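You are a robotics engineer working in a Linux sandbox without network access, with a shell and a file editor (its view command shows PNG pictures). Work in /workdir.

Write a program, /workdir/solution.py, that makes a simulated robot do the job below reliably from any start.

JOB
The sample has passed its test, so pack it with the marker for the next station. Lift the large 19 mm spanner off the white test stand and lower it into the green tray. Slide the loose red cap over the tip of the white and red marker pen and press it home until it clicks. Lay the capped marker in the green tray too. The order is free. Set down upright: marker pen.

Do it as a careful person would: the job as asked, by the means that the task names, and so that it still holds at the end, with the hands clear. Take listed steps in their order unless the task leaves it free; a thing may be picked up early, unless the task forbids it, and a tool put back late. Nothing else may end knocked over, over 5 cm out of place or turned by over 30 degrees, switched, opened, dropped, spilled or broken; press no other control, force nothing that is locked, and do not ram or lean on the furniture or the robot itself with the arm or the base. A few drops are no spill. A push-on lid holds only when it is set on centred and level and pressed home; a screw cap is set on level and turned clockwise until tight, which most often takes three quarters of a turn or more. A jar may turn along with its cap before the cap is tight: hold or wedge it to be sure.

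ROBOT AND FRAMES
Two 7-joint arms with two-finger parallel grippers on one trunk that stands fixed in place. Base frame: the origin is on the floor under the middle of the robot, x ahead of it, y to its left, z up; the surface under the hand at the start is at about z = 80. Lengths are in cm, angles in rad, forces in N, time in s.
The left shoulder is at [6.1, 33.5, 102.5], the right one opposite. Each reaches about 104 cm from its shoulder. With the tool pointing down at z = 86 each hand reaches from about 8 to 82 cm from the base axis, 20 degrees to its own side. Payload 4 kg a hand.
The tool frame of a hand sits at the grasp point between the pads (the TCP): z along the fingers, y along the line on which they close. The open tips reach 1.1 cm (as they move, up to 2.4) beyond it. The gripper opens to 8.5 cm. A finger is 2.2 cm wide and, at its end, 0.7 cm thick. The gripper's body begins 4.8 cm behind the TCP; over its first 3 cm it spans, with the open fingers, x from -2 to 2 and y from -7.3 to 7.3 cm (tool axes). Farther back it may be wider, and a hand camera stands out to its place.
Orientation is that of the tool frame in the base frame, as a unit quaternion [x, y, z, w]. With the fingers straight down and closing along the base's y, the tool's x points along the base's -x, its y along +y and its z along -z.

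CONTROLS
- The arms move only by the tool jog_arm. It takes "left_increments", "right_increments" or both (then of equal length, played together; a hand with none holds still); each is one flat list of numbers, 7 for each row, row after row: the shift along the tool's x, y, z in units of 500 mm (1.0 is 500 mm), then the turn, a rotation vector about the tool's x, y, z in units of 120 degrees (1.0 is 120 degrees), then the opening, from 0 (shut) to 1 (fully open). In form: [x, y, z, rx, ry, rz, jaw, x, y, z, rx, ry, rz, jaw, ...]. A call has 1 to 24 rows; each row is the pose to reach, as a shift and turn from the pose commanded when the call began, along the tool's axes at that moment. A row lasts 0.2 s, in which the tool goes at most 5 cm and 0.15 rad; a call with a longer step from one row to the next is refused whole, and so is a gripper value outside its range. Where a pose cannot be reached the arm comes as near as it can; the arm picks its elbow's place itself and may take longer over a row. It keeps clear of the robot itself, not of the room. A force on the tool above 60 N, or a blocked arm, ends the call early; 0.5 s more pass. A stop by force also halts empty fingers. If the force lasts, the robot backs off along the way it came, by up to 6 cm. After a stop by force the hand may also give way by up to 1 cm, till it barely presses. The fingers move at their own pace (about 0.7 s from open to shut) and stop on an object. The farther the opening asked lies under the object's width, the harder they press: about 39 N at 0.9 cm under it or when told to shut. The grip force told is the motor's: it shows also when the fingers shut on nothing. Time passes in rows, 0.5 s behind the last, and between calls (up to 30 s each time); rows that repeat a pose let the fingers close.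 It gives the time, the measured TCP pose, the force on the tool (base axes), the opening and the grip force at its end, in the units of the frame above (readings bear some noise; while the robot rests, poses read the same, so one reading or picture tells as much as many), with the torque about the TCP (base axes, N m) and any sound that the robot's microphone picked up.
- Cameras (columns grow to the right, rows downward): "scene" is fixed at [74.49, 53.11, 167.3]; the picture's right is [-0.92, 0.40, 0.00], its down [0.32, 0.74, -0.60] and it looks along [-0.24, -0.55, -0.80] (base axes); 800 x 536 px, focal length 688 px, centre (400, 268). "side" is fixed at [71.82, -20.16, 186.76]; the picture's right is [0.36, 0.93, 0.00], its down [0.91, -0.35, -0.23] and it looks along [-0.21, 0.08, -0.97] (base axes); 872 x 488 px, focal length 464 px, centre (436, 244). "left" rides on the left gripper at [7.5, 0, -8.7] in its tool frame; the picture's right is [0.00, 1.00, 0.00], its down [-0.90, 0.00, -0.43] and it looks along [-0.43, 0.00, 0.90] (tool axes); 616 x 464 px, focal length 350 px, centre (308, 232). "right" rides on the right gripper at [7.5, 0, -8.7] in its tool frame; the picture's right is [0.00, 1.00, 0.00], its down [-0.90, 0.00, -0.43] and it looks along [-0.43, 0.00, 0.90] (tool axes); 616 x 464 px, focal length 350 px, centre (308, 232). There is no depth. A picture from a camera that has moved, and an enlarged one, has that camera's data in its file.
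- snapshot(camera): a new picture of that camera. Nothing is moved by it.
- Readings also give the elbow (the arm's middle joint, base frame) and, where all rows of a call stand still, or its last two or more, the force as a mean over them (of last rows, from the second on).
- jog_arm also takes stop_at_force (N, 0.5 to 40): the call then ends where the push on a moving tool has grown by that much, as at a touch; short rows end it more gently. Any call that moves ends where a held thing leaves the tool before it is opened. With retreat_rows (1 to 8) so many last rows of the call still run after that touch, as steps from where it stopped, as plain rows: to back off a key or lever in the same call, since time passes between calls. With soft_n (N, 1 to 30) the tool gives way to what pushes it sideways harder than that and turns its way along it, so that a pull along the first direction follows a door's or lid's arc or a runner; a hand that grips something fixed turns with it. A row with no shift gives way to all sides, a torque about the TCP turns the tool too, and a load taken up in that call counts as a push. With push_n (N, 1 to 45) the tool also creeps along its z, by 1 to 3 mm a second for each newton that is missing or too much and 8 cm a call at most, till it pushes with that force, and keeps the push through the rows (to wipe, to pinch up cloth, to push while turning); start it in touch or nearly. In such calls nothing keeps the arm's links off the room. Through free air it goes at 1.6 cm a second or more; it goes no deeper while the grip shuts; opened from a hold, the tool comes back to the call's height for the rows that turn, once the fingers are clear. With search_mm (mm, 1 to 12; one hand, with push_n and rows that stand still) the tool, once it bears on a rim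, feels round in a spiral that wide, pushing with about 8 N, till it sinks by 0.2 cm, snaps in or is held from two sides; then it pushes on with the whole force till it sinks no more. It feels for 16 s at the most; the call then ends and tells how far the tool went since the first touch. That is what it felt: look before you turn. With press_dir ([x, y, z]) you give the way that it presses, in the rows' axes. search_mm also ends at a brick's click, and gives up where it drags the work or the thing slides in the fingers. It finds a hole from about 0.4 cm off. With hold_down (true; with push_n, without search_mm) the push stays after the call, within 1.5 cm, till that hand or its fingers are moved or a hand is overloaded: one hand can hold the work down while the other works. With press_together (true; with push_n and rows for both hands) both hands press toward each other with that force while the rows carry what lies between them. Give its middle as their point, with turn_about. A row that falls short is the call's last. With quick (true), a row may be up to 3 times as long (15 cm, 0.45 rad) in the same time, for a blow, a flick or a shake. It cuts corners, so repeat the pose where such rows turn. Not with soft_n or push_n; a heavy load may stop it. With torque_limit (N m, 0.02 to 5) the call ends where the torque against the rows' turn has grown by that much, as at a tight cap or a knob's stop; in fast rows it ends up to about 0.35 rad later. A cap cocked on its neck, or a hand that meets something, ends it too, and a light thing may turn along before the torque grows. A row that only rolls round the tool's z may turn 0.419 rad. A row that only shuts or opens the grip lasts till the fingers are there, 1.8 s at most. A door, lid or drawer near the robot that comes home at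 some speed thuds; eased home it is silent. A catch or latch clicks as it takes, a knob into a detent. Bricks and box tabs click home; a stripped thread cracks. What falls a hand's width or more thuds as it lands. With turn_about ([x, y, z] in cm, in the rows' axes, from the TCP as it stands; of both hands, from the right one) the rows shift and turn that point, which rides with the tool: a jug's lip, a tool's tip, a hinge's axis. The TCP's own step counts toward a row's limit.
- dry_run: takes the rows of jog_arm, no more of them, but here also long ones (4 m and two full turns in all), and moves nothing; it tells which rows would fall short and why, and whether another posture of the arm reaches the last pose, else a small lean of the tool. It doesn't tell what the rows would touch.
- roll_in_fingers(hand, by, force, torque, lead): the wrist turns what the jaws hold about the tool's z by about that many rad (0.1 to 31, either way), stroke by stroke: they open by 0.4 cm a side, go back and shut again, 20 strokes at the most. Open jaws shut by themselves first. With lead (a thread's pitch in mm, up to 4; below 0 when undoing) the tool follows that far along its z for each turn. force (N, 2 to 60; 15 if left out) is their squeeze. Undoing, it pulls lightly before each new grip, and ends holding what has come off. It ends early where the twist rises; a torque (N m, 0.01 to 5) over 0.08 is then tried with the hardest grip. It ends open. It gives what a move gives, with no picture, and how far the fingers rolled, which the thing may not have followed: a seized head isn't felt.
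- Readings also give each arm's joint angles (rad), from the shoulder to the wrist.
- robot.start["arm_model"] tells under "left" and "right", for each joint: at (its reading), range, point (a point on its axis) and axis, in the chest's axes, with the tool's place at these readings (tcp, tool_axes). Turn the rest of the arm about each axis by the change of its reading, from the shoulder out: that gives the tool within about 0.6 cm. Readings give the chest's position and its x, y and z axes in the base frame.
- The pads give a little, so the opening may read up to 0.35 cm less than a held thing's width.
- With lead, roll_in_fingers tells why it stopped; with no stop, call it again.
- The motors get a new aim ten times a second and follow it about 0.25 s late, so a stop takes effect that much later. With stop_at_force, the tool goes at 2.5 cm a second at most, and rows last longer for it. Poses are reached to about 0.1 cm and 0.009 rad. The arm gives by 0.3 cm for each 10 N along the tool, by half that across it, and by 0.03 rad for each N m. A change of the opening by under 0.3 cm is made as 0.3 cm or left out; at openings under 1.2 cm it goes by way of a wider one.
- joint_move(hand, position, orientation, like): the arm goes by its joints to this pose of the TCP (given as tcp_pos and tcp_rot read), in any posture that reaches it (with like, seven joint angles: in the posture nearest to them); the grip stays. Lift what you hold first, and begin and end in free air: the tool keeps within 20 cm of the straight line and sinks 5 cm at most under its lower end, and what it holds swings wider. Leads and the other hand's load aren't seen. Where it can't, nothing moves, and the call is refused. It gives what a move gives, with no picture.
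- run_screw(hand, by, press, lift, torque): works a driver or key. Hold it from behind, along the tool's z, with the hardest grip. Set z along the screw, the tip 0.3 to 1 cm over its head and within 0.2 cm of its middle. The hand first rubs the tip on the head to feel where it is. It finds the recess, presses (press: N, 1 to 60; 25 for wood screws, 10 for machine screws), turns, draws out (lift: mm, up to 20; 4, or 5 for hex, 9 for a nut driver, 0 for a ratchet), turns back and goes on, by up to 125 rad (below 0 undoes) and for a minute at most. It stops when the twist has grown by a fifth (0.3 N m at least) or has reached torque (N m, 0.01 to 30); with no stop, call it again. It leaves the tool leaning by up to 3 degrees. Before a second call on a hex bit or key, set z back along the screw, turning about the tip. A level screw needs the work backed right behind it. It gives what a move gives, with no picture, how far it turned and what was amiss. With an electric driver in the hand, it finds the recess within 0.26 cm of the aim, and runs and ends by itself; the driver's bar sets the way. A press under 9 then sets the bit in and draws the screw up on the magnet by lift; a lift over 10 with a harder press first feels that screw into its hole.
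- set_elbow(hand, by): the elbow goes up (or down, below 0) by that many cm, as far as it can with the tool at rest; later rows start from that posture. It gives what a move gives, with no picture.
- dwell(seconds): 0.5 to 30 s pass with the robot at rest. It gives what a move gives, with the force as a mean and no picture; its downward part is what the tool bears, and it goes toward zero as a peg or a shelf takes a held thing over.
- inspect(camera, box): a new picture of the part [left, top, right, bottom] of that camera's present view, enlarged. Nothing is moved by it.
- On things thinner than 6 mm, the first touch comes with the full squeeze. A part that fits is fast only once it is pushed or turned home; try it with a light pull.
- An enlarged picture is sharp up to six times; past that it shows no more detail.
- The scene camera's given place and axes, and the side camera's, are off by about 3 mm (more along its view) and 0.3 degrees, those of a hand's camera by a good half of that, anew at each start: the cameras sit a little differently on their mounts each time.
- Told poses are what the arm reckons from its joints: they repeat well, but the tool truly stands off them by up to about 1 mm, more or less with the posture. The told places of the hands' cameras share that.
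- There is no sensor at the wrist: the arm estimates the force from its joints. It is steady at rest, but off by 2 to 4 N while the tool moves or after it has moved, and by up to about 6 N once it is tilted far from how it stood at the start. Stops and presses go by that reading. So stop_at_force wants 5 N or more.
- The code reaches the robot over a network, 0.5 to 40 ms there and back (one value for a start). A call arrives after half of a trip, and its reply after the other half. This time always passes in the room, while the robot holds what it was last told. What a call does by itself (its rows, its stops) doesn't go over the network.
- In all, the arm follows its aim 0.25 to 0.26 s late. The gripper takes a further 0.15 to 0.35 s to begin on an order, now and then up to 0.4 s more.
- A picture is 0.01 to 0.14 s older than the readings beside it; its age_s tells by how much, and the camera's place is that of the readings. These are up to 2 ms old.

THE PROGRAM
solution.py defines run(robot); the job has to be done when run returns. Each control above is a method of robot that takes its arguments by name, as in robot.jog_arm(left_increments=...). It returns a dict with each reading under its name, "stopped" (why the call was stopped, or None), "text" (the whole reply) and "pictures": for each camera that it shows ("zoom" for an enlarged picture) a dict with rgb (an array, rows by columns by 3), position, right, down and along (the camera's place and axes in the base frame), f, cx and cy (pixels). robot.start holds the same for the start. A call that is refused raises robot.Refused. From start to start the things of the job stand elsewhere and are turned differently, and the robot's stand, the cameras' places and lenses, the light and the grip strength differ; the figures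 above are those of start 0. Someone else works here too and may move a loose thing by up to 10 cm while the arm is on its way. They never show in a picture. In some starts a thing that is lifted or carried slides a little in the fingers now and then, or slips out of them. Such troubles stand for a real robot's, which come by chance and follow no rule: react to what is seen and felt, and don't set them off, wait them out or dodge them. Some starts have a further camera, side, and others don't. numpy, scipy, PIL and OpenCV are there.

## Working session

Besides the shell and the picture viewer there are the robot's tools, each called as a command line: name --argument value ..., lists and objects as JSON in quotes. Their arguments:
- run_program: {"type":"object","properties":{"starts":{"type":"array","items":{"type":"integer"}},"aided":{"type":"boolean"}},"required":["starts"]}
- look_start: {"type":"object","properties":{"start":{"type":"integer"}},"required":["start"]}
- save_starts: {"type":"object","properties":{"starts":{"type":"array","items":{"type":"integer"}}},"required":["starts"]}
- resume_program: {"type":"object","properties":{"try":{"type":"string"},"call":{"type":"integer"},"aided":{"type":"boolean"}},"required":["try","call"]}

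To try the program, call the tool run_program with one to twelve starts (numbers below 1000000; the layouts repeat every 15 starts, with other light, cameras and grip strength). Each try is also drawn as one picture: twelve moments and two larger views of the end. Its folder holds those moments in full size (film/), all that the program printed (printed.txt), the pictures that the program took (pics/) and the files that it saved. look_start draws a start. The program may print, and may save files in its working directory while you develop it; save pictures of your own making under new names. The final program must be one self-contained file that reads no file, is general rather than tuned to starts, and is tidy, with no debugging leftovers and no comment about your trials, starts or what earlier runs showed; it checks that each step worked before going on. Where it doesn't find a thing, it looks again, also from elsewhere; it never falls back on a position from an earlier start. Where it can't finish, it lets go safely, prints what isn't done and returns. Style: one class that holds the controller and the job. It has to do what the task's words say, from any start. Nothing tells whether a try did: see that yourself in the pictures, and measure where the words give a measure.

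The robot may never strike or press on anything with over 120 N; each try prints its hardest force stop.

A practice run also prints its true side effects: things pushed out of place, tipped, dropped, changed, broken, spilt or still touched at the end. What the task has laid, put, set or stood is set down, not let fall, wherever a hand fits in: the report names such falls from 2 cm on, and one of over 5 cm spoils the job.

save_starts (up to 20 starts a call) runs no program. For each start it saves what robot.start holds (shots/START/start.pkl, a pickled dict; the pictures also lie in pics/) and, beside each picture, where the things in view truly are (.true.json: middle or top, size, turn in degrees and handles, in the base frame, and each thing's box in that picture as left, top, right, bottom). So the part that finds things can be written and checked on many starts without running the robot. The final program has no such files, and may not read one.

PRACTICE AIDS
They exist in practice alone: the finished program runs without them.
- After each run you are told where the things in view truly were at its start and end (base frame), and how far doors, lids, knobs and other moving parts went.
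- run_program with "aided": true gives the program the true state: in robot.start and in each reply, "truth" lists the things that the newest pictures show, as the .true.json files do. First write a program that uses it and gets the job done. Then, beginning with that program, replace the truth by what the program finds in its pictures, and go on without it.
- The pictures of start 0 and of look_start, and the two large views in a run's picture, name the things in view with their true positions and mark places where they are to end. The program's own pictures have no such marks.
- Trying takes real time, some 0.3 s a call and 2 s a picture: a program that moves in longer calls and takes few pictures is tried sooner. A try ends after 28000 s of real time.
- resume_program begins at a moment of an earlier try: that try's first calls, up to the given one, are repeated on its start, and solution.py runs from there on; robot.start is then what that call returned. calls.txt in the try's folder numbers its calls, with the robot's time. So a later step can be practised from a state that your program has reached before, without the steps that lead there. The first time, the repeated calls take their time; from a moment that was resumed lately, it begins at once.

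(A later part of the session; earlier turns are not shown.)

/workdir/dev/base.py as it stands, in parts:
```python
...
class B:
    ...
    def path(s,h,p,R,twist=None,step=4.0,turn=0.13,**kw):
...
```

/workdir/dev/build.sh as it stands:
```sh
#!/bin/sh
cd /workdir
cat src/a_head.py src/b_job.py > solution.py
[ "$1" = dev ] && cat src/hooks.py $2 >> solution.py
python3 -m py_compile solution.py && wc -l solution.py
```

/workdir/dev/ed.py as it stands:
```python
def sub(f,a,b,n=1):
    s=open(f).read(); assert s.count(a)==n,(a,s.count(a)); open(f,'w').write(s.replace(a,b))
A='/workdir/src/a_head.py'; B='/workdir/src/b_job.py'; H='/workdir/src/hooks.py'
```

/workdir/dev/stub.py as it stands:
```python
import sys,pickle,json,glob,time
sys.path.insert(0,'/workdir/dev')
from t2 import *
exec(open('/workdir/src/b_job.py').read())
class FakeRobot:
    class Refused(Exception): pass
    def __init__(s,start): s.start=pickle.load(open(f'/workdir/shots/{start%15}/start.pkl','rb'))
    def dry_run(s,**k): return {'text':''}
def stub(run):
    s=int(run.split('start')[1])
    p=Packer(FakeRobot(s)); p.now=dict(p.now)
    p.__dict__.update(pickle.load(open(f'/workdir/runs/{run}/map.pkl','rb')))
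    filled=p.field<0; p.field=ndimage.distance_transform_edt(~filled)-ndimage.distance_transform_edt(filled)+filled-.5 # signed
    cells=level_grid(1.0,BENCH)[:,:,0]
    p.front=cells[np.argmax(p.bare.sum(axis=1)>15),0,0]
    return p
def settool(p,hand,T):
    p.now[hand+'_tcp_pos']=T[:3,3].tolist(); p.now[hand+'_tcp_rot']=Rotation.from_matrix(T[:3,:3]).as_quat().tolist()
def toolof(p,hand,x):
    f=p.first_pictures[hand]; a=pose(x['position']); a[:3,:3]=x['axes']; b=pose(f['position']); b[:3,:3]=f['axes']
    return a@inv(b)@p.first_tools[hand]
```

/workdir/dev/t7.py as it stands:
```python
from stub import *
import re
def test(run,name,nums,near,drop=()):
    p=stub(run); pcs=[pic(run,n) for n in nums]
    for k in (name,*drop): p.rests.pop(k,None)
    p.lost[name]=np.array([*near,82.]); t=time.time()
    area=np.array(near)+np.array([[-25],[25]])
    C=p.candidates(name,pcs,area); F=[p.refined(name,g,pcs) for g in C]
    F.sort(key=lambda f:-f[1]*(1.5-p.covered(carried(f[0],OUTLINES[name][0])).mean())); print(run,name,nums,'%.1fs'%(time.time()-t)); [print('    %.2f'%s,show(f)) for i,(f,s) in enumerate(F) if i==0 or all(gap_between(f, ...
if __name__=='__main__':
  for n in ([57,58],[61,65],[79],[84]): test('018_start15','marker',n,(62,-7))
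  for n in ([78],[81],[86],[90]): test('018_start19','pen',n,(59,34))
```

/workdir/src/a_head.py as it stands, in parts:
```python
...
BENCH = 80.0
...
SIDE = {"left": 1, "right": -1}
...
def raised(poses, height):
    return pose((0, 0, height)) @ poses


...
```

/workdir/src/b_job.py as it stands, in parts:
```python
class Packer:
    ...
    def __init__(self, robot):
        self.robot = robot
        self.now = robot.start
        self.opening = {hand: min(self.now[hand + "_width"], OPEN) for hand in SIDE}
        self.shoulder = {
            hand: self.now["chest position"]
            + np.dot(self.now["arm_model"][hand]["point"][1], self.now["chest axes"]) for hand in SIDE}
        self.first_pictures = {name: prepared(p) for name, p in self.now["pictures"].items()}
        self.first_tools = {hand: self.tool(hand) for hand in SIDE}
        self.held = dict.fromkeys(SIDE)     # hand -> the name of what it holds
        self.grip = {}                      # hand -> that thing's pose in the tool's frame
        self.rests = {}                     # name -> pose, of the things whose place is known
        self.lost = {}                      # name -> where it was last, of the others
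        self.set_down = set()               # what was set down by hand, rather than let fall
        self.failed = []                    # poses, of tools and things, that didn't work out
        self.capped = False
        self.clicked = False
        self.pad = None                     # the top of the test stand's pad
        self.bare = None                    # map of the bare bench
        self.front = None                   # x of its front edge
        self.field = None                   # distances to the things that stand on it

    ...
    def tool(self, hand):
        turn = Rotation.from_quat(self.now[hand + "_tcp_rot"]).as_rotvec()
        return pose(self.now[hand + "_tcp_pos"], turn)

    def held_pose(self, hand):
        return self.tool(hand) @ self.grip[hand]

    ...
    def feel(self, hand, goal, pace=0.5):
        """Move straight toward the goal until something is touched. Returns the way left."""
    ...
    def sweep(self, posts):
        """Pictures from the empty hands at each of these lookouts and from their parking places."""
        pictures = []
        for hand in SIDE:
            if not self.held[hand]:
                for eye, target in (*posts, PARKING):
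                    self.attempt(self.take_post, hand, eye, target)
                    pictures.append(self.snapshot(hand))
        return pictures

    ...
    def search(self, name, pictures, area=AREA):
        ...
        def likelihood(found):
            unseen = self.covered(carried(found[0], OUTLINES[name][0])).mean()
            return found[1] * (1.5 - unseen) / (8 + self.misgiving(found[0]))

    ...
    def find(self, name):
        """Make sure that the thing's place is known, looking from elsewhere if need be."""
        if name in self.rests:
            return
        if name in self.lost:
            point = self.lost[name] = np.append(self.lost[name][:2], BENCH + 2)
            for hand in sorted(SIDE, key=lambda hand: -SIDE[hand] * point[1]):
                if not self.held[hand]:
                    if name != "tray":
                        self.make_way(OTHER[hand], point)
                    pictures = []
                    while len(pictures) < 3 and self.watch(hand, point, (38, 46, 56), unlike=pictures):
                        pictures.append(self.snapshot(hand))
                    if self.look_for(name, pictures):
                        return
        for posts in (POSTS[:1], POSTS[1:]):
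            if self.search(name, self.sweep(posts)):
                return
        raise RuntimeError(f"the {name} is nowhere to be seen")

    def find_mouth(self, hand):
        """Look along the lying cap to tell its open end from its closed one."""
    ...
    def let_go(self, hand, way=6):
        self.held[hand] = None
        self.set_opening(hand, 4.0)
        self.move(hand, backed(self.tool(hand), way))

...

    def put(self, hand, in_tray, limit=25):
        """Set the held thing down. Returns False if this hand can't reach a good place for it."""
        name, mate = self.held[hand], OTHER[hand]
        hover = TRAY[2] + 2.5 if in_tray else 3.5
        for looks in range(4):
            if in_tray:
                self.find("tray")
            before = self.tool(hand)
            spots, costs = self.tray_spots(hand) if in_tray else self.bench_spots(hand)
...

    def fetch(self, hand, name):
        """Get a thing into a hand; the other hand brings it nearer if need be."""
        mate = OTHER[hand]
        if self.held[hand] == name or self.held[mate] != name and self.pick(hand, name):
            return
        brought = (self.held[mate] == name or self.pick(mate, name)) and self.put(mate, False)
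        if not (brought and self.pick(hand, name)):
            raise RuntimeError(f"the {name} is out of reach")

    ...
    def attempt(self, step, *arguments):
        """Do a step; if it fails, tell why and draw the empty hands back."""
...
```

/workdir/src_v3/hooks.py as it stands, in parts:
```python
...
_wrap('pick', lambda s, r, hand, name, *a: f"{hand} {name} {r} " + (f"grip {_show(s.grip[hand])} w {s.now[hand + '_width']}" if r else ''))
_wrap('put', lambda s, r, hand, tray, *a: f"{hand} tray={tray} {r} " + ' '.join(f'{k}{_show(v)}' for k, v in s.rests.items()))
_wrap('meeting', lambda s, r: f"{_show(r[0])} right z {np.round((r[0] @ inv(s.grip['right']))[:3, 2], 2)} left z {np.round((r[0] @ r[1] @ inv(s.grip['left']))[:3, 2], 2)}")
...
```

```bash
cd /workdir; python3 - <<'E'
import sys; sys.path.insert(0,'dev')
from ed import *
sub(B,"(1.5 - unseen)","(1.3 - unseen)")
sub('dev/t7.py',"(1.5-p.cov","(1.3-p.cov")
sub(B,'''        if name in self.rests:
            return
        if name in self.lost:
''','''        if name in self.rests:
            return
        if self.missing.count(name) > 1:
            raise RuntimeError(f"the {name} is nowhere to be seen")
        if name in self.lost:
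''')
sub(B,'''                return
        raise RuntimeError(f"the {name} is nowhere to be seen")
''','''                return
        self.missing.append(name)
        raise RuntimeError(f"the {name} wasn't found")
''')
sub(B,'''        self.set_down = set()  ''','''        self.missing = []                   # a name for each search that was in vain
        self.set_down = set()  ''')
sub(B,'''        for hand in SIDE:
            for _ in range(3):
                if self.held[hand]:
                    self.attempt(self.put, hand, False)
''','''        for hand in SIDE:
            for step in (self.put, self.put, self.put, self.lower):
                if self.held[hand]:
                    self.attempt(step, hand)
''')
sub(B,"def put(self, hand, in_tray, limit=25):","def put(self, hand, in_tray=False, limit=25):")
s=open(B).read()
import re
s=re.sub(r'self\.put\((hand|mate|"left"), False\)',r'self.put(\1)',s)
s=s.replace('''    def fetch(self, hand, name):''','''    def lower(self, hand):
        """Set the held thing down on whatever is below it."""
        self.feel(hand, raised(self.tool(hand), BENCH - self.tool(hand)[2, 3]))
        self.lost[self.held[hand]] = self.held_pose(hand)[:3, 3]
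        self.let_go(hand)

    def fetch(self, hand, name):''')
open(B,'w').write(s)
sub(H,"lambda s, r, hand, tray, *a:","lambda s, r, hand, tray=False, *a:")
E
grep -H "slipped\|INJECT" runs/0*/log.txt | sed 's/.log.txt//; s/runs.//; s/>> Setback: the//' | cut -c1-70
```

```text
010_start0: marker slipped out of the right hand.
010_start0: spanner slipped out of the right hand.
010_start0: marker slipped out of the right hand.
010_start0: marker slipped out of the right hand.
013_start5: marker slipped out of the right hand.
013_start5: spanner slipped out of the right hand.
013_start6: cap slipped out of the left hand.
014_start0: spanner slipped out of the right hand.
014_start6: marker slipped out of the right hand.
014_start6: spanner slipped out of the right hand.
016_start10: spanner slipped out of the right hand.
017_start20: cap slipped out of the left hand.
017_start20: spanner slipped out of the right hand.
017_start27: spanner slipped out of the right hand.
017_start27: spanner slipped out of the right hand.
017_start27: spanner slipped out of the right hand.
018_start15: spanner slipped out of the right hand.
018_start15:   INJECT drop spanner (62.81 -19.71 90.01 h-28.2 e-1.3)
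018_start15: spanner slipped out of the right hand.
018_start17:   INJECT drop spanner (56.17 -5.36 90.18 h-20.9 e-0.8)
018_start17: spanner slipped out of the right hand.
018_start19:   INJECT drop pen (59.47 34.65 94.73 h91.7 e89.9)
018_start19: pen slipped out of the left hand.
018_start21:   INJECT drop spanner (62.14 5.24 91.02 h-37.0 e0.0)
018_start21: spanner slipped out of the left hand.
018_start22:   INJECT drop pen (55.24 29.90 93.38 h99.5 e68.4)
018_start24:   INJECT drop marker (55.93 -3.65 85.41 h82.0 e17.9)
018_start24: marker slipped out of the right hand.
018_start24: spanner slipped out of the left hand.
018_start24: spanner slipped out of the left hand.
019_start15: marker slipped out of the right hand.
019_start15: spanner slipped out of the right hand.
019_start31:   INJECT drop pen (60.61 54.25 94.97 h-25.2 e89.9)
019_start31: pen slipped out of the left hand.
019_start33:   INJECT drop spanner (75.85 -15.06 87.73 h-61.3 e-0.6)
019_start33: spanner slipped out of the right hand.
019_start34:   INJECT drop pen (58.89 30.18 94.25 h85.2 e83.9)
019_start34: pen slipped out of the left hand.
019_start35:   INJECT drop spanner (65.57 -5.03 91.07 h-162.3 e-15.7)
019_start35: spanner slipped out of the right hand.
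019_start37:   INJECT drop pen (55.34 20.95 93.09 h99.0 e56.5)
019_start37: pen slipped out of the left hand.
```

```bash
cd /workdir; dev/build.sh dev
```

```text
1447 solution.py
```

run_program --starts '[20,15,27,40,41,42,43,44]' --aided true

```text
start 20: the program ran to its end; ended at 257 s after 158 calls; force stops 0; side effects: spanner tipped; picture: runs/020_start20/film.png
truly, at the start (base frame, cm): spanner middle [78.2, -22.9, 85.6], turned -82.0 degrees; pass tray top [60.7, 17.7, 80.4], turned 91.0 degrees; marker pen middle [61.9, -1.9, 80.9], turned -90.0 degrees; bottle cap middle [65.2, -28.0, 88.8], turned -123.0 degrees; bottle cap middle [64.7, -33.0, 88.8], turned -98.0 degrees; nickel electrolyte bottle middle [65.2, -28.0, 84.7], turned -123.0 degrees; chrome electrolyte bottle middle [64.7, -33.0, 84.7], turned -98.0 degrees; marker cap middle [55.9, -12.0, 82.2], turned -90.0 degrees; water beaker middle [64.0, -38.4, 83.1], turned -138.0 degrees; waste beaker middle [63.5, -44.6, 83.1], turned -140.0 degrees; test cell middle [81.3, -25.4, 97.1], slid to -0.2 (shut -0.2, open 0.4); rubber pad middle [77.5, -23.8, 84.5], turned -90.0 degrees; balance knob middle [72.4, -3.3, 86.5], turned to 0.0 degrees (shut -120.0, open 120.0); test head middle [87.0, -23.7, 101.9], slid to 9.0 (shut 0.0, open 10.0); right tilt foot middle [72.7, -4.3, 81.9], turned to -0.0 degrees (shut 0.0, open 95.0); pass tray middle [60.7, 17.7, 83.0], turned 91.0 degrees
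truly, at the end (base frame, cm): spanner middle [60.8, 18.0, 80.9], turned -122.0 degrees; pass tray top [60.7, 17.7, 80.4], turned 91.0 degrees; marker pen middle [54.3, 27.1, 86.3], turned -27.0 degrees; marker cap middle [54.2, 27.2, 91.4], turned -159.0 degrees; bottle cap middle [64.7, -33.0, 88.8], turned -98.0 degrees; bottle cap middle [65.2, -28.0, 88.8], turned -123.0 degrees; chrome electrolyte bottle middle [64.7, -33.0, 84.7], turned -98.0 degrees; water beaker middle [64.0, -38.4, 83.1], turned -138.0 degrees; waste beaker middle [63.5, -44.6, 83.1], turned -140.0 degrees; nickel electrolyte bottle middle [65.2, -28.0, 84.7], turned -123.0 degrees; test cell middle [81.3, -25.4, 97.1], slid to -0.2 (shut -0.2, open 0.4); test head middle [87.0, -23.7, 101.9], slid to 9.0 (shut 0.0, open 10.0); pass tray middle [60.7, 17.7, 83.0], turned 91.0 degrees; rubber pad middle [77.6, -23.8, 84.5], turned -90.0 degrees; anvil middle [57.8, -75.0, 112.9], slid to -0.0 (shut -3.0, open 3.5); left tilt foot middle [73.4, 20.5, 81.9], turned to -0.0 degrees (shut 0.0, open 95.0)
truly, parts that move: test cell slides from -2 (shut) to 4 (open) mm: -2 at the start, -2 to -2 on the way, -2 at the end; balance knob turns from -120 (shut) to 120 (open) degrees: 0 at the start, 0 to 0 on the way, 0 at the end; test head slides from 0 (shut) to 100 (open) mm: 90 at the start, 90 to 90 on the way, 90 at the end; right tilt foot turns from 0 (shut) to 95 (open) degrees: -0 at the start, -0 to -0 on the way, -0 at the end; stop key slides from 0 (shut) to 2 (open) mm: -0 at the start, -0 to -0 on the way, -0 at the end; list key slides from 0 (shut) to 2 (open) mm: -0 at the start, -0 to -0 on the way, -0 at the end; save key slides from 0 (shut) to 2 (open) mm: -0 at the start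, -0 to -0 on the way, -0 at the end; start key slides from 0 (shut) to 2 (open) mm: -0 at the start, -0 to -0 on the way, -0 at the end
Setback: the spanner slipped out of the right hand.
Done.
calls 158 pictures 35 time 256.6

start 15: the program ran to its end; ended at 215 s after 134 calls; force stops 0; side effects: none; picture: runs/020_start15/film.png
truly, at the start (base frame, cm): spanner middle [78.2, -27.9, 85.6], turned -82.0 degrees; pass tray top [56.3, 21.8, 80.4], turned 8.0 degrees; marker pen middle [61.9, -6.9, 80.9], turned -90.0 degrees; bottle cap middle [64.7, -38.0, 88.8], turned -98.0 degrees; bottle cap middle [65.2, -33.0, 88.8], turned -123.0 degrees; chrome electrolyte bottle middle [64.7, -38.0, 84.7], turned -98.0 degrees; nickel electrolyte bottle middle [65.2, -33.0, 84.7], turned -123.0 degrees; water beaker middle [64.0, -43.4, 83.1], turned -138.0 degrees; waste beaker middle [63.5, -49.6, 83.1], turned -140.0 degrees; marker cap middle [55.9, -17.0, 82.2], turned -90.0 degrees; test cell middle [81.3, -30.4, 97.1], slid to -0.2 (shut -0.2, open 0.4); pass tray middle [56.3, 21.8, 83.0], turned 8.0 degrees; rubber pad middle [77.5, -28.8, 84.5], turned -90.0 degrees; test head middle [87.0, -28.7, 101.9], slid to 9.0 (shut 0.0, open 10.0); balance knob middle [72.4, -8.3, 86.5], turned to 0.0 degrees (shut -120.0, open 120.0); test stand middle [84.1, -24.7, 94.4], turned -90.0 degrees
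truly, at the end (base frame, cm): spanner middle [56.1, 21.9, 80.9], turned -25.0 degrees; pass tray top [56.3, 21.8, 80.4], turned 8.0 degrees; marker pen middle [65.2, 28.8, 86.3], turned 142.0 degrees; bottle cap middle [64.7, -38.0, 88.8], turned -98.0 degrees; marker cap middle [65.0, 28.8, 91.4], turned -75.0 degrees; bottle cap middle [65.2, -33.0, 88.8], turned -123.0 degrees; chrome electrolyte bottle middle [64.7, -38.0, 84.7], turned -98.0 degrees; nickel electrolyte bottle middle [65.2, -33.0, 84.7], turned -123.0 degrees; water beaker middle [64.0, -43.4, 83.1], turned -138.0 degrees; test cell middle [81.3, -30.4, 97.1], slid to -0.2 (shut -0.2, open 0.4); waste beaker middle [63.5, -49.6, 83.1], turned -140.0 degrees; test head middle [87.0, -28.7, 101.9], slid to 9.0 (shut 0.0, open 10.0); pass tray middle [56.3, 21.8, 83.0], turned 8.0 degrees; rubber pad middle [77.5, -28.8, 84.5], turned -90.0 degrees; pipette plunger middle [76.0, 55.8, 81.5], slid to -0.0 (shut 0.0, open 1.5); left tilt foot middle [73.4, 15.5, 81.9], turned to -0.0 degrees (shut 0.0, open 95.0)
truly, parts that move: test cell slides from -2 (shut) to 4 (open) mm: -2 at the start, -2 to -2 on the way, -2 at the end; test head slides from 0 (shut) to 100 (open) mm: 90 at the start, 90 to 90 on the way, 90 at the end; balance knob turns from -120 (shut) to 120 (open) degrees: 0 at the start, 0 to 0 on the way, 0 at the end; stop key slides from 0 (shut) to 2 (open) mm: -0 at the start, -0 to -0 on the way, -0 at the end; list key slides from 0 (shut) to 2 (open) mm: -0 at the start, -0 to -0 on the way, -0 at the end; save key slides from 0 (shut) to 2 (open) mm: -0 at the start, -0 to -0 on the way, -0 at the end; start key slides from 0 (shut) to 2 (open) mm: -0 at the start, -0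 to -0 on the way, -0 at the end; mode key slides from 0 (shut) to 2 (open) mm: -0 at the start, -0 to -0 on the way, -0 at the end
Setback: the right hand didn't get hold of the marker.
Done.
calls 134 pictures 32 time 215.2

start 27: the program ran to its end; ended at 324 s after 211 calls; force stops 0; side effects: none; picture: runs/020_start27/film.png
truly, at the start (base frame, cm): spanner middle [78.2, -22.9, 85.6], turned -82.0 degrees; pass tray top [62.5, 34.2, 80.4], turned -176.0 degrees; marker pen middle [61.9, -1.9, 80.9], turned -90.0 degrees; pass tray middle [62.5, 34.2, 83.0], turned -176.0 degrees; marker cap middle [55.9, -12.0, 82.2], turned -90.0 degrees; bottle cap middle [65.2, -28.0, 88.8], turned -123.0 degrees; stop key middle [73.7, 10.0, 87.9], slid to -0.0 (shut 0.0, open 0.2); left tilt foot middle [73.4, 20.5, 81.9], turned to -0.0 degrees (shut 0.0, open 95.0); bottle cap middle [64.7, -33.0, 88.8], turned -98.0 degrees; save key middle [73.4, 10.0, 85.7], slid to -0.0 (shut 0.0, open 0.2); start key middle [73.3, 8.1, 85.7], slid to -0.0 (shut 0.0, open 0.2); nickel electrolyte bottle middle [65.2, -28.0, 84.7], turned -123.0 degrees; end point knob middle [72.5, 3.1, 86.3], turned to 0.0 degrees (shut -60.0, open 60.0); chrome electrolyte bottle middle [64.7, -33.0, 84.7], turned -98.0 degrees; water beaker middle [64.0, -38.4, 83.1], turned -138.0 degrees; balance knob middle [72.4, -3.3, 86.5], turned to 0.0 degrees (shut -120.0, open 120.0)
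truly, at the end (base frame, cm): spanner middle [62.6, 33.9, 80.9], turned 36.0 degrees; pass tray top [62.6, 34.2, 80.4], turned -176.0 degrees; marker pen middle [52.6, 39.5, 86.3], turned -24.0 degrees; marker cap middle [52.6, 39.6, 91.4], turned -175.0 degrees; bottle cap middle [64.7, -33.0, 88.8], turned -98.0 degrees; bottle cap middle [65.2, -28.0, 88.8], turned -123.0 degrees; chrome electrolyte bottle middle [64.7, -33.0, 84.7], turned -98.0 degrees; water beaker middle [64.0, -38.4, 83.1], turned -138.0 degrees; waste beaker middle [63.5, -44.6, 83.1], turned -140.0 degrees; pass tray middle [62.6, 34.2, 83.0], turned -176.0 degrees; nickel electrolyte bottle middle [65.2, -28.0, 84.7], turned -123.0 degrees; test cell middle [81.3, -25.4, 97.1], slid to -0.2 (shut -0.2, open 0.4); test head middle [87.0, -23.7, 101.9], slid to 9.0 (shut 0.0, open 10.0); rubber pad middle [77.5, -23.8, 84.5], turned -90.0 degrees; left tilt foot middle [73.4, 20.5, 81.9], turned to -0.0 degrees (shut 0.0, open 95.0); stop key middle [73.7, 10.0, 87.9], slid to -0.0 (shut 0.0, open 0.2)
truly, parts that move: stop key slides from 0 (shut) to 2 (open) mm: -0 at the start, -0 to -0 on the way, -0 at the end; left tilt foot turns from 0 (shut) to 95 (open) degrees: -0 at the start, -0 to -0 on the way, -0 at the end; save key slides from 0 (shut) to 2 (open) mm: -0 at the start, -0 to -0 on the way, -0 at the end; start key slides from 0 (shut) to 2 (open) mm: -0 at the start, -0 to -0 on the way, -0 at the end; end point knob turns from -60 (shut) to 60 (open) degrees: 0 at the start, 0 to 0 on the way, 0 at the end; balance knob turns from -120 (shut) to 120 (open) degrees: 0 at the start, 0 to 0 on the way, 0 at the end; right tilt foot turns from 0 (shut) to 95 (open) degrees: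 -0 at the start, -0 to -0 on the way, -0 at the end; list key slides from 0 (shut) to 2 (open) mm: -0 at the start, -0 to -0 on the way, -0 at the end
Setback: the spanner slipped out of the left hand.
Setback: the left hand didn't get hold of the spanner.
Setback: the spanner slipped out of the left hand.
Done.
calls 211 pictures 49 time 323.8

start 40: the program ran to its end; ended at 265 s after 167 calls; force stops 0; side effects: none; picture: runs/020_start40/film.png
truly, at the start (base frame, cm): spanner middle [73.2, -27.9, 85.6], turned -82.0 degrees; pass tray top [52.2, 16.6, 80.4], turned 76.0 degrees; marker pen middle [56.9, -6.9, 80.9], turned -90.0 degrees; bottle cap middle [60.2, -33.0, 88.8], turned -123.0 degrees; bottle cap middle [59.7, -38.0, 88.8], turned -98.0 degrees; nickel electrolyte bottle middle [60.2, -33.0, 84.7], turned -123.0 degrees; marker cap middle [50.9, -17.0, 82.2], turned -90.0 degrees; chrome electrolyte bottle middle [59.7, -38.0, 84.7], turned -98.0 degrees; pass tray middle [52.2, 16.6, 83.0], turned 76.0 degrees; water beaker middle [59.0, -43.4, 83.1], turned -138.0 degrees; test cell middle [76.3, -30.4, 97.1], slid to -0.2 (shut -0.2, open 0.4); stop key middle [68.7, 5.0, 87.9], slid to -0.0 (shut 0.0, open 0.2); waste beaker middle [58.5, -49.6, 83.1], turned -140.0 degrees; list key middle [68.5, 1.3, 87.9], slid to -0.0 (shut 0.0, open 0.2); rubber pad middle [72.5, -28.8, 84.5], turned -90.0 degrees; save key middle [68.4, 5.0, 85.7], slid to -0.0 (shut 0.0, open 0.2)
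truly, at the end (base frame, cm): spanner middle [52.3, 16.8, 80.9], turned -136.0 degrees; pass tray top [52.2, 16.6, 80.4], turned 76.0 degrees; marker pen middle [48.6, 27.3, 86.3], turned -13.0 degrees; bottle cap middle [59.7, -38.0, 88.8], turned -98.0 degrees; bottle cap middle [60.2, -33.0, 88.8], turned -123.0 degrees; marker cap middle [48.5, 27.4, 91.4], turned -126.0 degrees; test cell middle [76.3, -30.4, 97.1], slid to -0.2 (shut -0.2, open 0.4); chrome electrolyte bottle middle [59.7, -38.0, 84.7], turned -98.0 degrees; nickel electrolyte bottle middle [60.2, -33.0, 84.7], turned -123.0 degrees; water beaker middle [59.0, -43.4, 83.1], turned -138.0 degrees; test head middle [82.0, -28.7, 101.9], slid to 9.0 (shut 0.0, open 10.0); waste beaker middle [58.5, -49.6, 83.1], turned -140.0 degrees; rubber pad middle [72.5, -28.8, 84.5], turned -90.0 degrees; pipette plunger middle [71.0, 55.8, 81.5], slid to -0.0 (shut 0.0, open 1.5); pass tray middle [52.2, 16.6, 83.0], turned 76.0 degrees; test stand middle [79.1, -24.7, 94.4], turned -90.0 degrees
truly, parts that move: test cell slides from -2 (shut) to 4 (open) mm: -2 at the start, -2 to -2 on the way, -2 at the end; stop key slides from 0 (shut) to 2 (open) mm: -0 at the start, -0 to -0 on the way, -0 at the end; list key slides from 0 (shut) to 2 (open) mm: -0 at the start, -0 to -0 on the way, -0 at the end; save key slides from 0 (shut) to 2 (open) mm: -0 at the start, -0 to -0 on the way, -0 at the end; start key slides from 0 (shut) to 2 (open) mm: -0 at the start, -0 to -0 on the way, -0 at the end; mode key slides from 0 (shut) to 2 (open) mm: -0 at the start, -0 to -0 on the way, -0 at the end; end point knob turns from -60 (shut) to 60 (open) degrees: 0 at the start, 0 to 0 on the way, 0 at the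 end; left tilt foot turns from 0 (shut) to 95 (open) degrees: -0 at the start, -0 to -0 on the way, -0 at the end
Setback: the spanner slipped out of the left hand.
Done.
calls 167 pictures 40 time 264.9

start 41: the program ran to its end; ended at 186 s after 112 calls; force stops 0; side effects: none; picture: runs/020_start41/film.png
truly, at the start (base frame, cm): spanner middle [73.2, -22.9, 85.6], turned -82.0 degrees; pass tray top [50.9, 14.7, 80.4], turned -177.0 degrees; marker pen middle [56.9, -1.9, 80.9], turned -90.0 degrees; pass tray middle [50.9, 14.7, 83.0], turned -177.0 degrees; bottle cap middle [60.2, -28.0, 88.8], turned -123.0 degrees; stop key middle [68.7, 10.0, 87.9], slid to -0.0 (shut 0.0, open 0.2); bottle cap middle [59.7, -33.0, 88.8], turned -98.0 degrees; list key middle [68.5, 6.3, 87.9], slid to -0.0 (shut 0.0, open 0.2); save key middle [68.4, 10.0, 85.7], slid to -0.0 (shut 0.0, open 0.2); start key middle [68.3, 8.1, 85.7], slid to -0.0 (shut 0.0, open 0.2); mode key middle [68.3, 6.3, 85.7], slid to -0.0 (shut 0.0, open 0.2); end point knob middle [67.5, 3.1, 86.3], turned to 0.0 degrees (shut -60.0, open 60.0); marker cap middle [50.9, -12.0, 82.2], turned -90.0 degrees; left tilt foot middle [68.4, 20.5, 81.9], turned to -0.0 degrees (shut 0.0, open 95.0); nickel electrolyte bottle middle [60.2, -28.0, 84.7], turned -123.0 degrees; balance knob middle [67.4, -3.3, 86.5], turned to 0.0 degrees (shut -120.0, open 120.0)
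truly, at the end (base frame, cm): spanner middle [50.8, 14.7, 80.9], turned -29.0 degrees; pass tray top [50.9, 14.7, 80.4], turned -177.0 degrees; marker pen middle [60.2, 21.2, 86.3], turned 37.0 degrees; bottle cap middle [59.7, -33.0, 88.8], turned -98.0 degrees; bottle cap middle [60.2, -28.0, 88.8], turned -123.0 degrees; marker cap middle [60.1, 21.2, 91.4], turned -101.0 degrees; chrome electrolyte bottle middle [59.7, -33.0, 84.7], turned -98.0 degrees; test cell middle [76.3, -25.4, 97.1], slid to -0.2 (shut -0.2, open 0.4); water beaker middle [59.0, -38.4, 83.1], turned -138.0 degrees; waste beaker middle [58.5, -44.6, 83.1], turned -140.0 degrees; nickel electrolyte bottle middle [60.2, -28.0, 84.7], turned -123.0 degrees; test head middle [82.0, -23.7, 101.9], slid to 9.0 (shut 0.0, open 10.0); rubber pad middle [72.5, -23.8, 84.5], turned -90.0 degrees; left tilt foot middle [68.4, 20.5, 81.9], turned to -0.0 degrees (shut 0.0, open 95.0); anvil middle [52.8, -75.0, 112.9], slid to -0.0 (shut -3.0, open 3.5); handwheel middle [52.4, -75.0, 100.9], turned to -0.0 degrees (shut -1350.0, open 1560.0)
truly, parts that move: stop key slides from 0 (shut) to 2 (open) mm: -0 at the start, -0 to -0 on the way, -0 at the end; list key slides from 0 (shut) to 2 (open) mm: -0 at the start, -0 to -0 on the way, -0 at the end; save key slides from 0 (shut) to 2 (open) mm: -0 at the start, -0 to -0 on the way, -0 at the end; start key slides from 0 (shut) to 2 (open) mm: -0 at the start, -0 to -0 on the way, -0 at the end; mode key slides from 0 (shut) to 2 (open) mm: -0 at the start, -0 to -0 on the way, -0 at the end; end point knob turns from -60 (shut) to 60 (open) degrees: 0 at the start, 0 to 0 on the way, 0 at the end; left tilt foot turns from 0 (shut) to 95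 (open) degrees: -0 at the start, -0 to -0 on the way, -0 at the end; balance knob turns from -120 (shut) to 120 (open) degrees: 0 at the start, 0 to 0 on the way, 0 at the end
Done.
calls 112 pictures 27 time 186.4

start 42: the program ran to its end; ended at 339 s after 230 calls; force stops 0; side effects: none; picture: runs/020_start42/film.png
truly, at the start (base frame, cm): spanner middle [78.2, -22.9, 85.6], turned -82.0 degrees; pass tray top [62.5, 34.2, 80.4], turned -176.0 degrees; marker pen middle [61.9, -1.9, 80.9], turned -90.0 degrees; bottle cap middle [65.2, -28.0, 88.8], turned -123.0 degrees; bottle cap middle [64.7, -33.0, 88.8], turned -98.0 degrees; marker cap middle [55.9, -12.0, 82.2], turned -90.0 degrees; nickel electrolyte bottle middle [65.2, -28.0, 84.7], turned -123.0 degrees; chrome electrolyte bottle middle [64.7, -33.0, 84.7], turned -98.0 degrees; water beaker middle [64.0, -38.4, 83.1], turned -138.0 degrees; test cell middle [81.3, -25.4, 97.1], slid to -0.2 (shut -0.2, open 0.4); waste beaker middle [63.5, -44.6, 83.1], turned -140.0 degrees; rubber pad middle [77.5, -23.8, 84.5], turned -90.0 degrees; balance knob middle [72.4, -3.3, 86.5], turned to 0.0 degrees (shut -120.0, open 120.0); test head middle [87.0, -23.7, 101.9], slid to 9.0 (shut 0.0, open 10.0); end point knob middle [72.5, 3.1, 86.3], turned to 0.0 degrees (shut -60.0, open 60.0); crocodile clip middle [79.9, -9.6, 84.2], turned -158.0 degrees
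truly, at the end (base frame, cm): spanner middle [62.6, 34.4, 80.9], turned 37.0 degrees; pass tray top [62.5, 34.2, 80.4], turned -176.0 degrees; marker pen middle [52.4, 39.5, 86.3], turned 95.0 degrees; marker cap middle [52.3, 39.5, 91.4], turned -130.0 degrees; bottle cap middle [64.7, -33.0, 88.8], turned -98.0 degrees; bottle cap middle [65.2, -28.0, 88.8], turned -123.0 degrees; chrome electrolyte bottle middle [64.7, -33.0, 84.7], turned -98.0 degrees; water beaker middle [64.0, -38.4, 83.1], turned -138.0 degrees; waste beaker middle [63.5, -44.6, 83.1], turned -140.0 degrees; pass tray middle [62.5, 34.2, 83.0], turned -176.0 degrees; nickel electrolyte bottle middle [65.2, -28.0, 84.7], turned -123.0 degrees; test cell middle [81.3, -25.4, 97.1], slid to -0.2 (shut -0.2, open 0.4); test head middle [87.0, -23.7, 101.9], slid to 9.0 (shut 0.0, open 10.0); rubber pad middle [77.5, -23.8, 84.5], turned -90.0 degrees; anvil middle [57.8, -75.0, 112.9], slid to -0.0 (shut -3.0, open 3.5); handwheel middle [57.4, -75.0, 100.9], turned to -0.0 degrees (shut -1350.0, open 1560.0)
truly, parts that move: test cell slides from -2 (shut) to 4 (open) mm: -2 at the start, -2 to -2 on the way, -2 at the end; balance knob turns from -120 (shut) to 120 (open) degrees: 0 at the start, 0 to 0 on the way, 0 at the end; test head slides from 0 (shut) to 100 (open) mm: 90 at the start, 90 to 90 on the way, 90 at the end; end point knob turns from -60 (shut) to 60 (open) degrees: 0 at the start, 0 to 0 on the way, 0 at the end; stop key slides from 0 (shut) to 2 (open) mm: -0 at the start, -0 to -0 on the way, -0 at the end; list key slides from 0 (shut) to 2 (open) mm: -0 at the start, -0 to -0 on the way, -0 at the end; save key slides from 0 (shut) to 2 (open) mm: -0 at the start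, -0 to -0 on the way, -0 at the end; start key slides from 0 (shut) to 2 (open) mm: -0 at the start, -0 to -0 on the way, -0 at the end
Setback: the marker slipped out of the right hand.
Setback: the spanner slipped out of the left hand.
Setback: the spanner slipped out of the left hand.
Done.
calls 230 pictures 47 time 338.9

start 43: the program ran to its end; ended at 226 s after 137 calls; force stops 0; side effects: none; picture: runs/020_start43/film.png
truly, at the start (base frame, cm): spanner middle [83.2, -27.9, 85.6], turned -82.0 degrees; pass tray top [71.0, 32.5, 80.4], turned 160.0 degrees; marker pen middle [66.9, -6.9, 80.9], turned -90.0 degrees; bottle cap middle [70.2, -33.0, 88.8], turned -123.0 degrees; bottle cap middle [69.7, -38.0, 88.8], turned -98.0 degrees; marker cap middle [60.9, -17.0, 82.2], turned -90.0 degrees; pass tray middle [71.0, 32.5, 83.0], turned 160.0 degrees; stop key middle [78.7, 5.0, 87.9], slid to -0.0 (shut 0.0, open 0.2); nickel electrolyte bottle middle [70.2, -33.0, 84.7], turned -123.0 degrees; chrome electrolyte bottle middle [69.7, -38.0, 84.7], turned -98.0 degrees; save key middle [78.4, 5.0, 85.7], slid to -0.0 (shut 0.0, open 0.2); left tilt foot middle [78.4, 15.5, 81.9], turned to -0.0 degrees (shut 0.0, open 95.0); list key middle [78.5, 1.3, 87.9], slid to -0.0 (shut 0.0, open 0.2); start key middle [78.3, 3.1, 85.7], slid to -0.0 (shut 0.0, open 0.2); mode key middle [78.3, 1.3, 85.7], slid to -0.0 (shut 0.0, open 0.2); water beaker middle [69.0, -43.4, 83.1], turned -138.0 degrees
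truly, at the end (base frame, cm): spanner middle [70.9, 32.8, 80.9], turned 12.0 degrees; pass tray top [71.0, 32.5, 80.4], turned 160.0 degrees; marker pen middle [63.9, 42.3, 86.3], turned -93.0 degrees; marker cap middle [64.0, 42.3, 91.4], turned 101.0 degrees; bottle cap middle [69.7, -38.0, 88.8], turned -98.0 degrees; bottle cap middle [70.2, -33.0, 88.8], turned -123.0 degrees; chrome electrolyte bottle middle [69.7, -38.0, 84.7], turned -98.0 degrees; nickel electrolyte bottle middle [70.2, -33.0, 84.7], turned -123.0 degrees; water beaker middle [69.0, -43.4, 83.1], turned -138.0 degrees; waste beaker middle [68.5, -49.6, 83.1], turned -140.0 degrees; pass tray middle [71.0, 32.5, 83.0], turned 160.0 degrees; test cell middle [86.3, -30.4, 97.1], slid to -0.2 (shut -0.2, open 0.4); rubber pad middle [82.5, -28.8, 84.5], turned -90.0 degrees; test head middle [92.0, -28.7, 101.9], slid to 9.0 (shut 0.0, open 10.0); pipette plunger middle [81.0, 55.8, 81.5], slid to -0.0 (shut 0.0, open 1.5); anvil middle [62.8, -80.0, 112.9], slid to -0.0 (shut -3.0, open 3.5)
truly, parts that move: stop key slides from 0 (shut) to 2 (open) mm: -0 at the start, -0 to -0 on the way, -0 at the end; save key slides from 0 (shut) to 2 (open) mm: -0 at the start, -0 to -0 on the way, -0 at the end; left tilt foot turns from 0 (shut) to 95 (open) degrees: -0 at the start, -0 to -0 on the way, -0 at the end; list key slides from 0 (shut) to 2 (open) mm: -0 at the start, -0 to -0 on the way, -0 at the end; start key slides from 0 (shut) to 2 (open) mm: -0 at the start, -0 to -0 on the way, -0 at the end; mode key slides from 0 (shut) to 2 (open) mm: -0 at the start, -0 to -0 on the way, -0 at the end; end point knob turns from -60 (shut) to 60 (open) degrees: 0 at the start, 0 to 0 on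 the way, 0 at the end; balance knob turns from -120 (shut) to 120 (open) degrees: 0 at the start, 0 to 0 on the way, 0 at the end
Done.
calls 137 pictures 31 time 225.5

start 44: the program ran to its end; ended at 232 s after 141 calls; force stops 0; side effects: none; picture: runs/020_start44/film.png
truly, at the start (base frame, cm): spanner middle [78.2, -27.9, 85.6], turned -82.0 degrees; pass tray top [66.0, 35.0, 80.4], turned -95.0 degrees; marker pen middle [61.9, -6.9, 80.9], turned -90.0 degrees; marker cap middle [55.9, -17.0, 82.2], turned -90.0 degrees; bottle cap middle [65.2, -33.0, 88.8], turned -123.0 degrees; bottle cap middle [64.7, -38.0, 88.8], turned -98.0 degrees; stop key middle [73.7, 5.0, 87.9], slid to -0.0 (shut 0.0, open 0.2); nickel electrolyte bottle middle [65.2, -33.0, 84.7], turned -123.0 degrees; save key middle [73.4, 5.0, 85.7], slid to -0.0 (shut 0.0, open 0.2); list key middle [73.5, 1.3, 87.9], slid to -0.0 (shut 0.0, open 0.2); start key middle [73.3, 3.1, 85.7], slid to -0.0 (shut 0.0, open 0.2); chrome electrolyte bottle middle [64.7, -38.0, 84.7], turned -98.0 degrees; mode key middle [73.3, 1.3, 85.7], slid to -0.0 (shut 0.0, open 0.2); left tilt foot middle [73.4, 15.5, 81.9], turned to -0.0 degrees (shut 0.0, open 95.0); end point knob middle [72.5, -1.9, 86.3], turned to 0.0 degrees (shut -60.0, open 60.0); pass tray middle [66.0, 35.0, 83.0], turned -95.0 degrees
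truly, at the end (base frame, cm): spanner middle [66.4, 36.1, 80.9], turned -127.0 degrees; pass tray top [66.1, 35.0, 80.4], turned -94.0 degrees; marker pen middle [61.0, 44.6, 86.3], turned -76.0 degrees; marker cap middle [61.1, 44.7, 91.4], turned 130.0 degrees; bottle cap middle [64.7, -38.0, 88.8], turned -98.0 degrees; bottle cap middle [65.2, -33.0, 88.8], turned -123.0 degrees; chrome electrolyte bottle middle [64.7, -38.0, 84.7], turned -98.0 degrees; nickel electrolyte bottle middle [65.2, -33.0, 84.7], turned -123.0 degrees; water beaker middle [64.0, -43.4, 83.1], turned -138.0 degrees; test cell middle [81.3, -30.4, 97.1], slid to -0.2 (shut -0.2, open 0.4); waste beaker middle [63.5, -49.6, 83.1], turned -140.0 degrees; pass tray middle [66.1, 35.0, 83.0], turned -94.0 degrees; test head middle [87.0, -28.7, 101.9], slid to 9.0 (shut 0.0, open 10.0); rubber pad middle [77.5, -28.8, 84.5], turned -90.0 degrees; pipette plunger middle [76.0, 55.8, 81.5], slid to -0.0 (shut 0.0, open 1.5); left tilt foot middle [73.4, 15.5, 81.9], turned to -0.0 degrees (shut 0.0, open 95.0)
truly, parts that move: stop key slides from 0 (shut) to 2 (open) mm: -0 at the start, -0 to -0 on the way, -0 at the end; save key slides from 0 (shut) to 2 (open) mm: -0 at the start, -0 to -0 on the way, -0 at the end; list key slides from 0 (shut) to 2 (open) mm: -0 at the start, -0 to -0 on the way, -0 at the end; start key slides from 0 (shut) to 2 (open) mm: -0 at the start, -0 to -0 on the way, -0 at the end; mode key slides from 0 (shut) to 2 (open) mm: -0 at the start, -0 to -0 on the way, -0 at the end; left tilt foot turns from 0 (shut) to 95 (open) degrees: -0 at the start, -0 to -0 on the way, -0 at the end; end point knob turns from -60 (shut) to 60 (open) degrees: 0 at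 the start, 0 to 0 on the way, 0 at the end; balance knob turns from -120 (shut) to 120 (open) degrees: 0 at the start, 0 to 0 on the way, 0 at the end
Done.
calls 141 pictures 32 time 232.5
```

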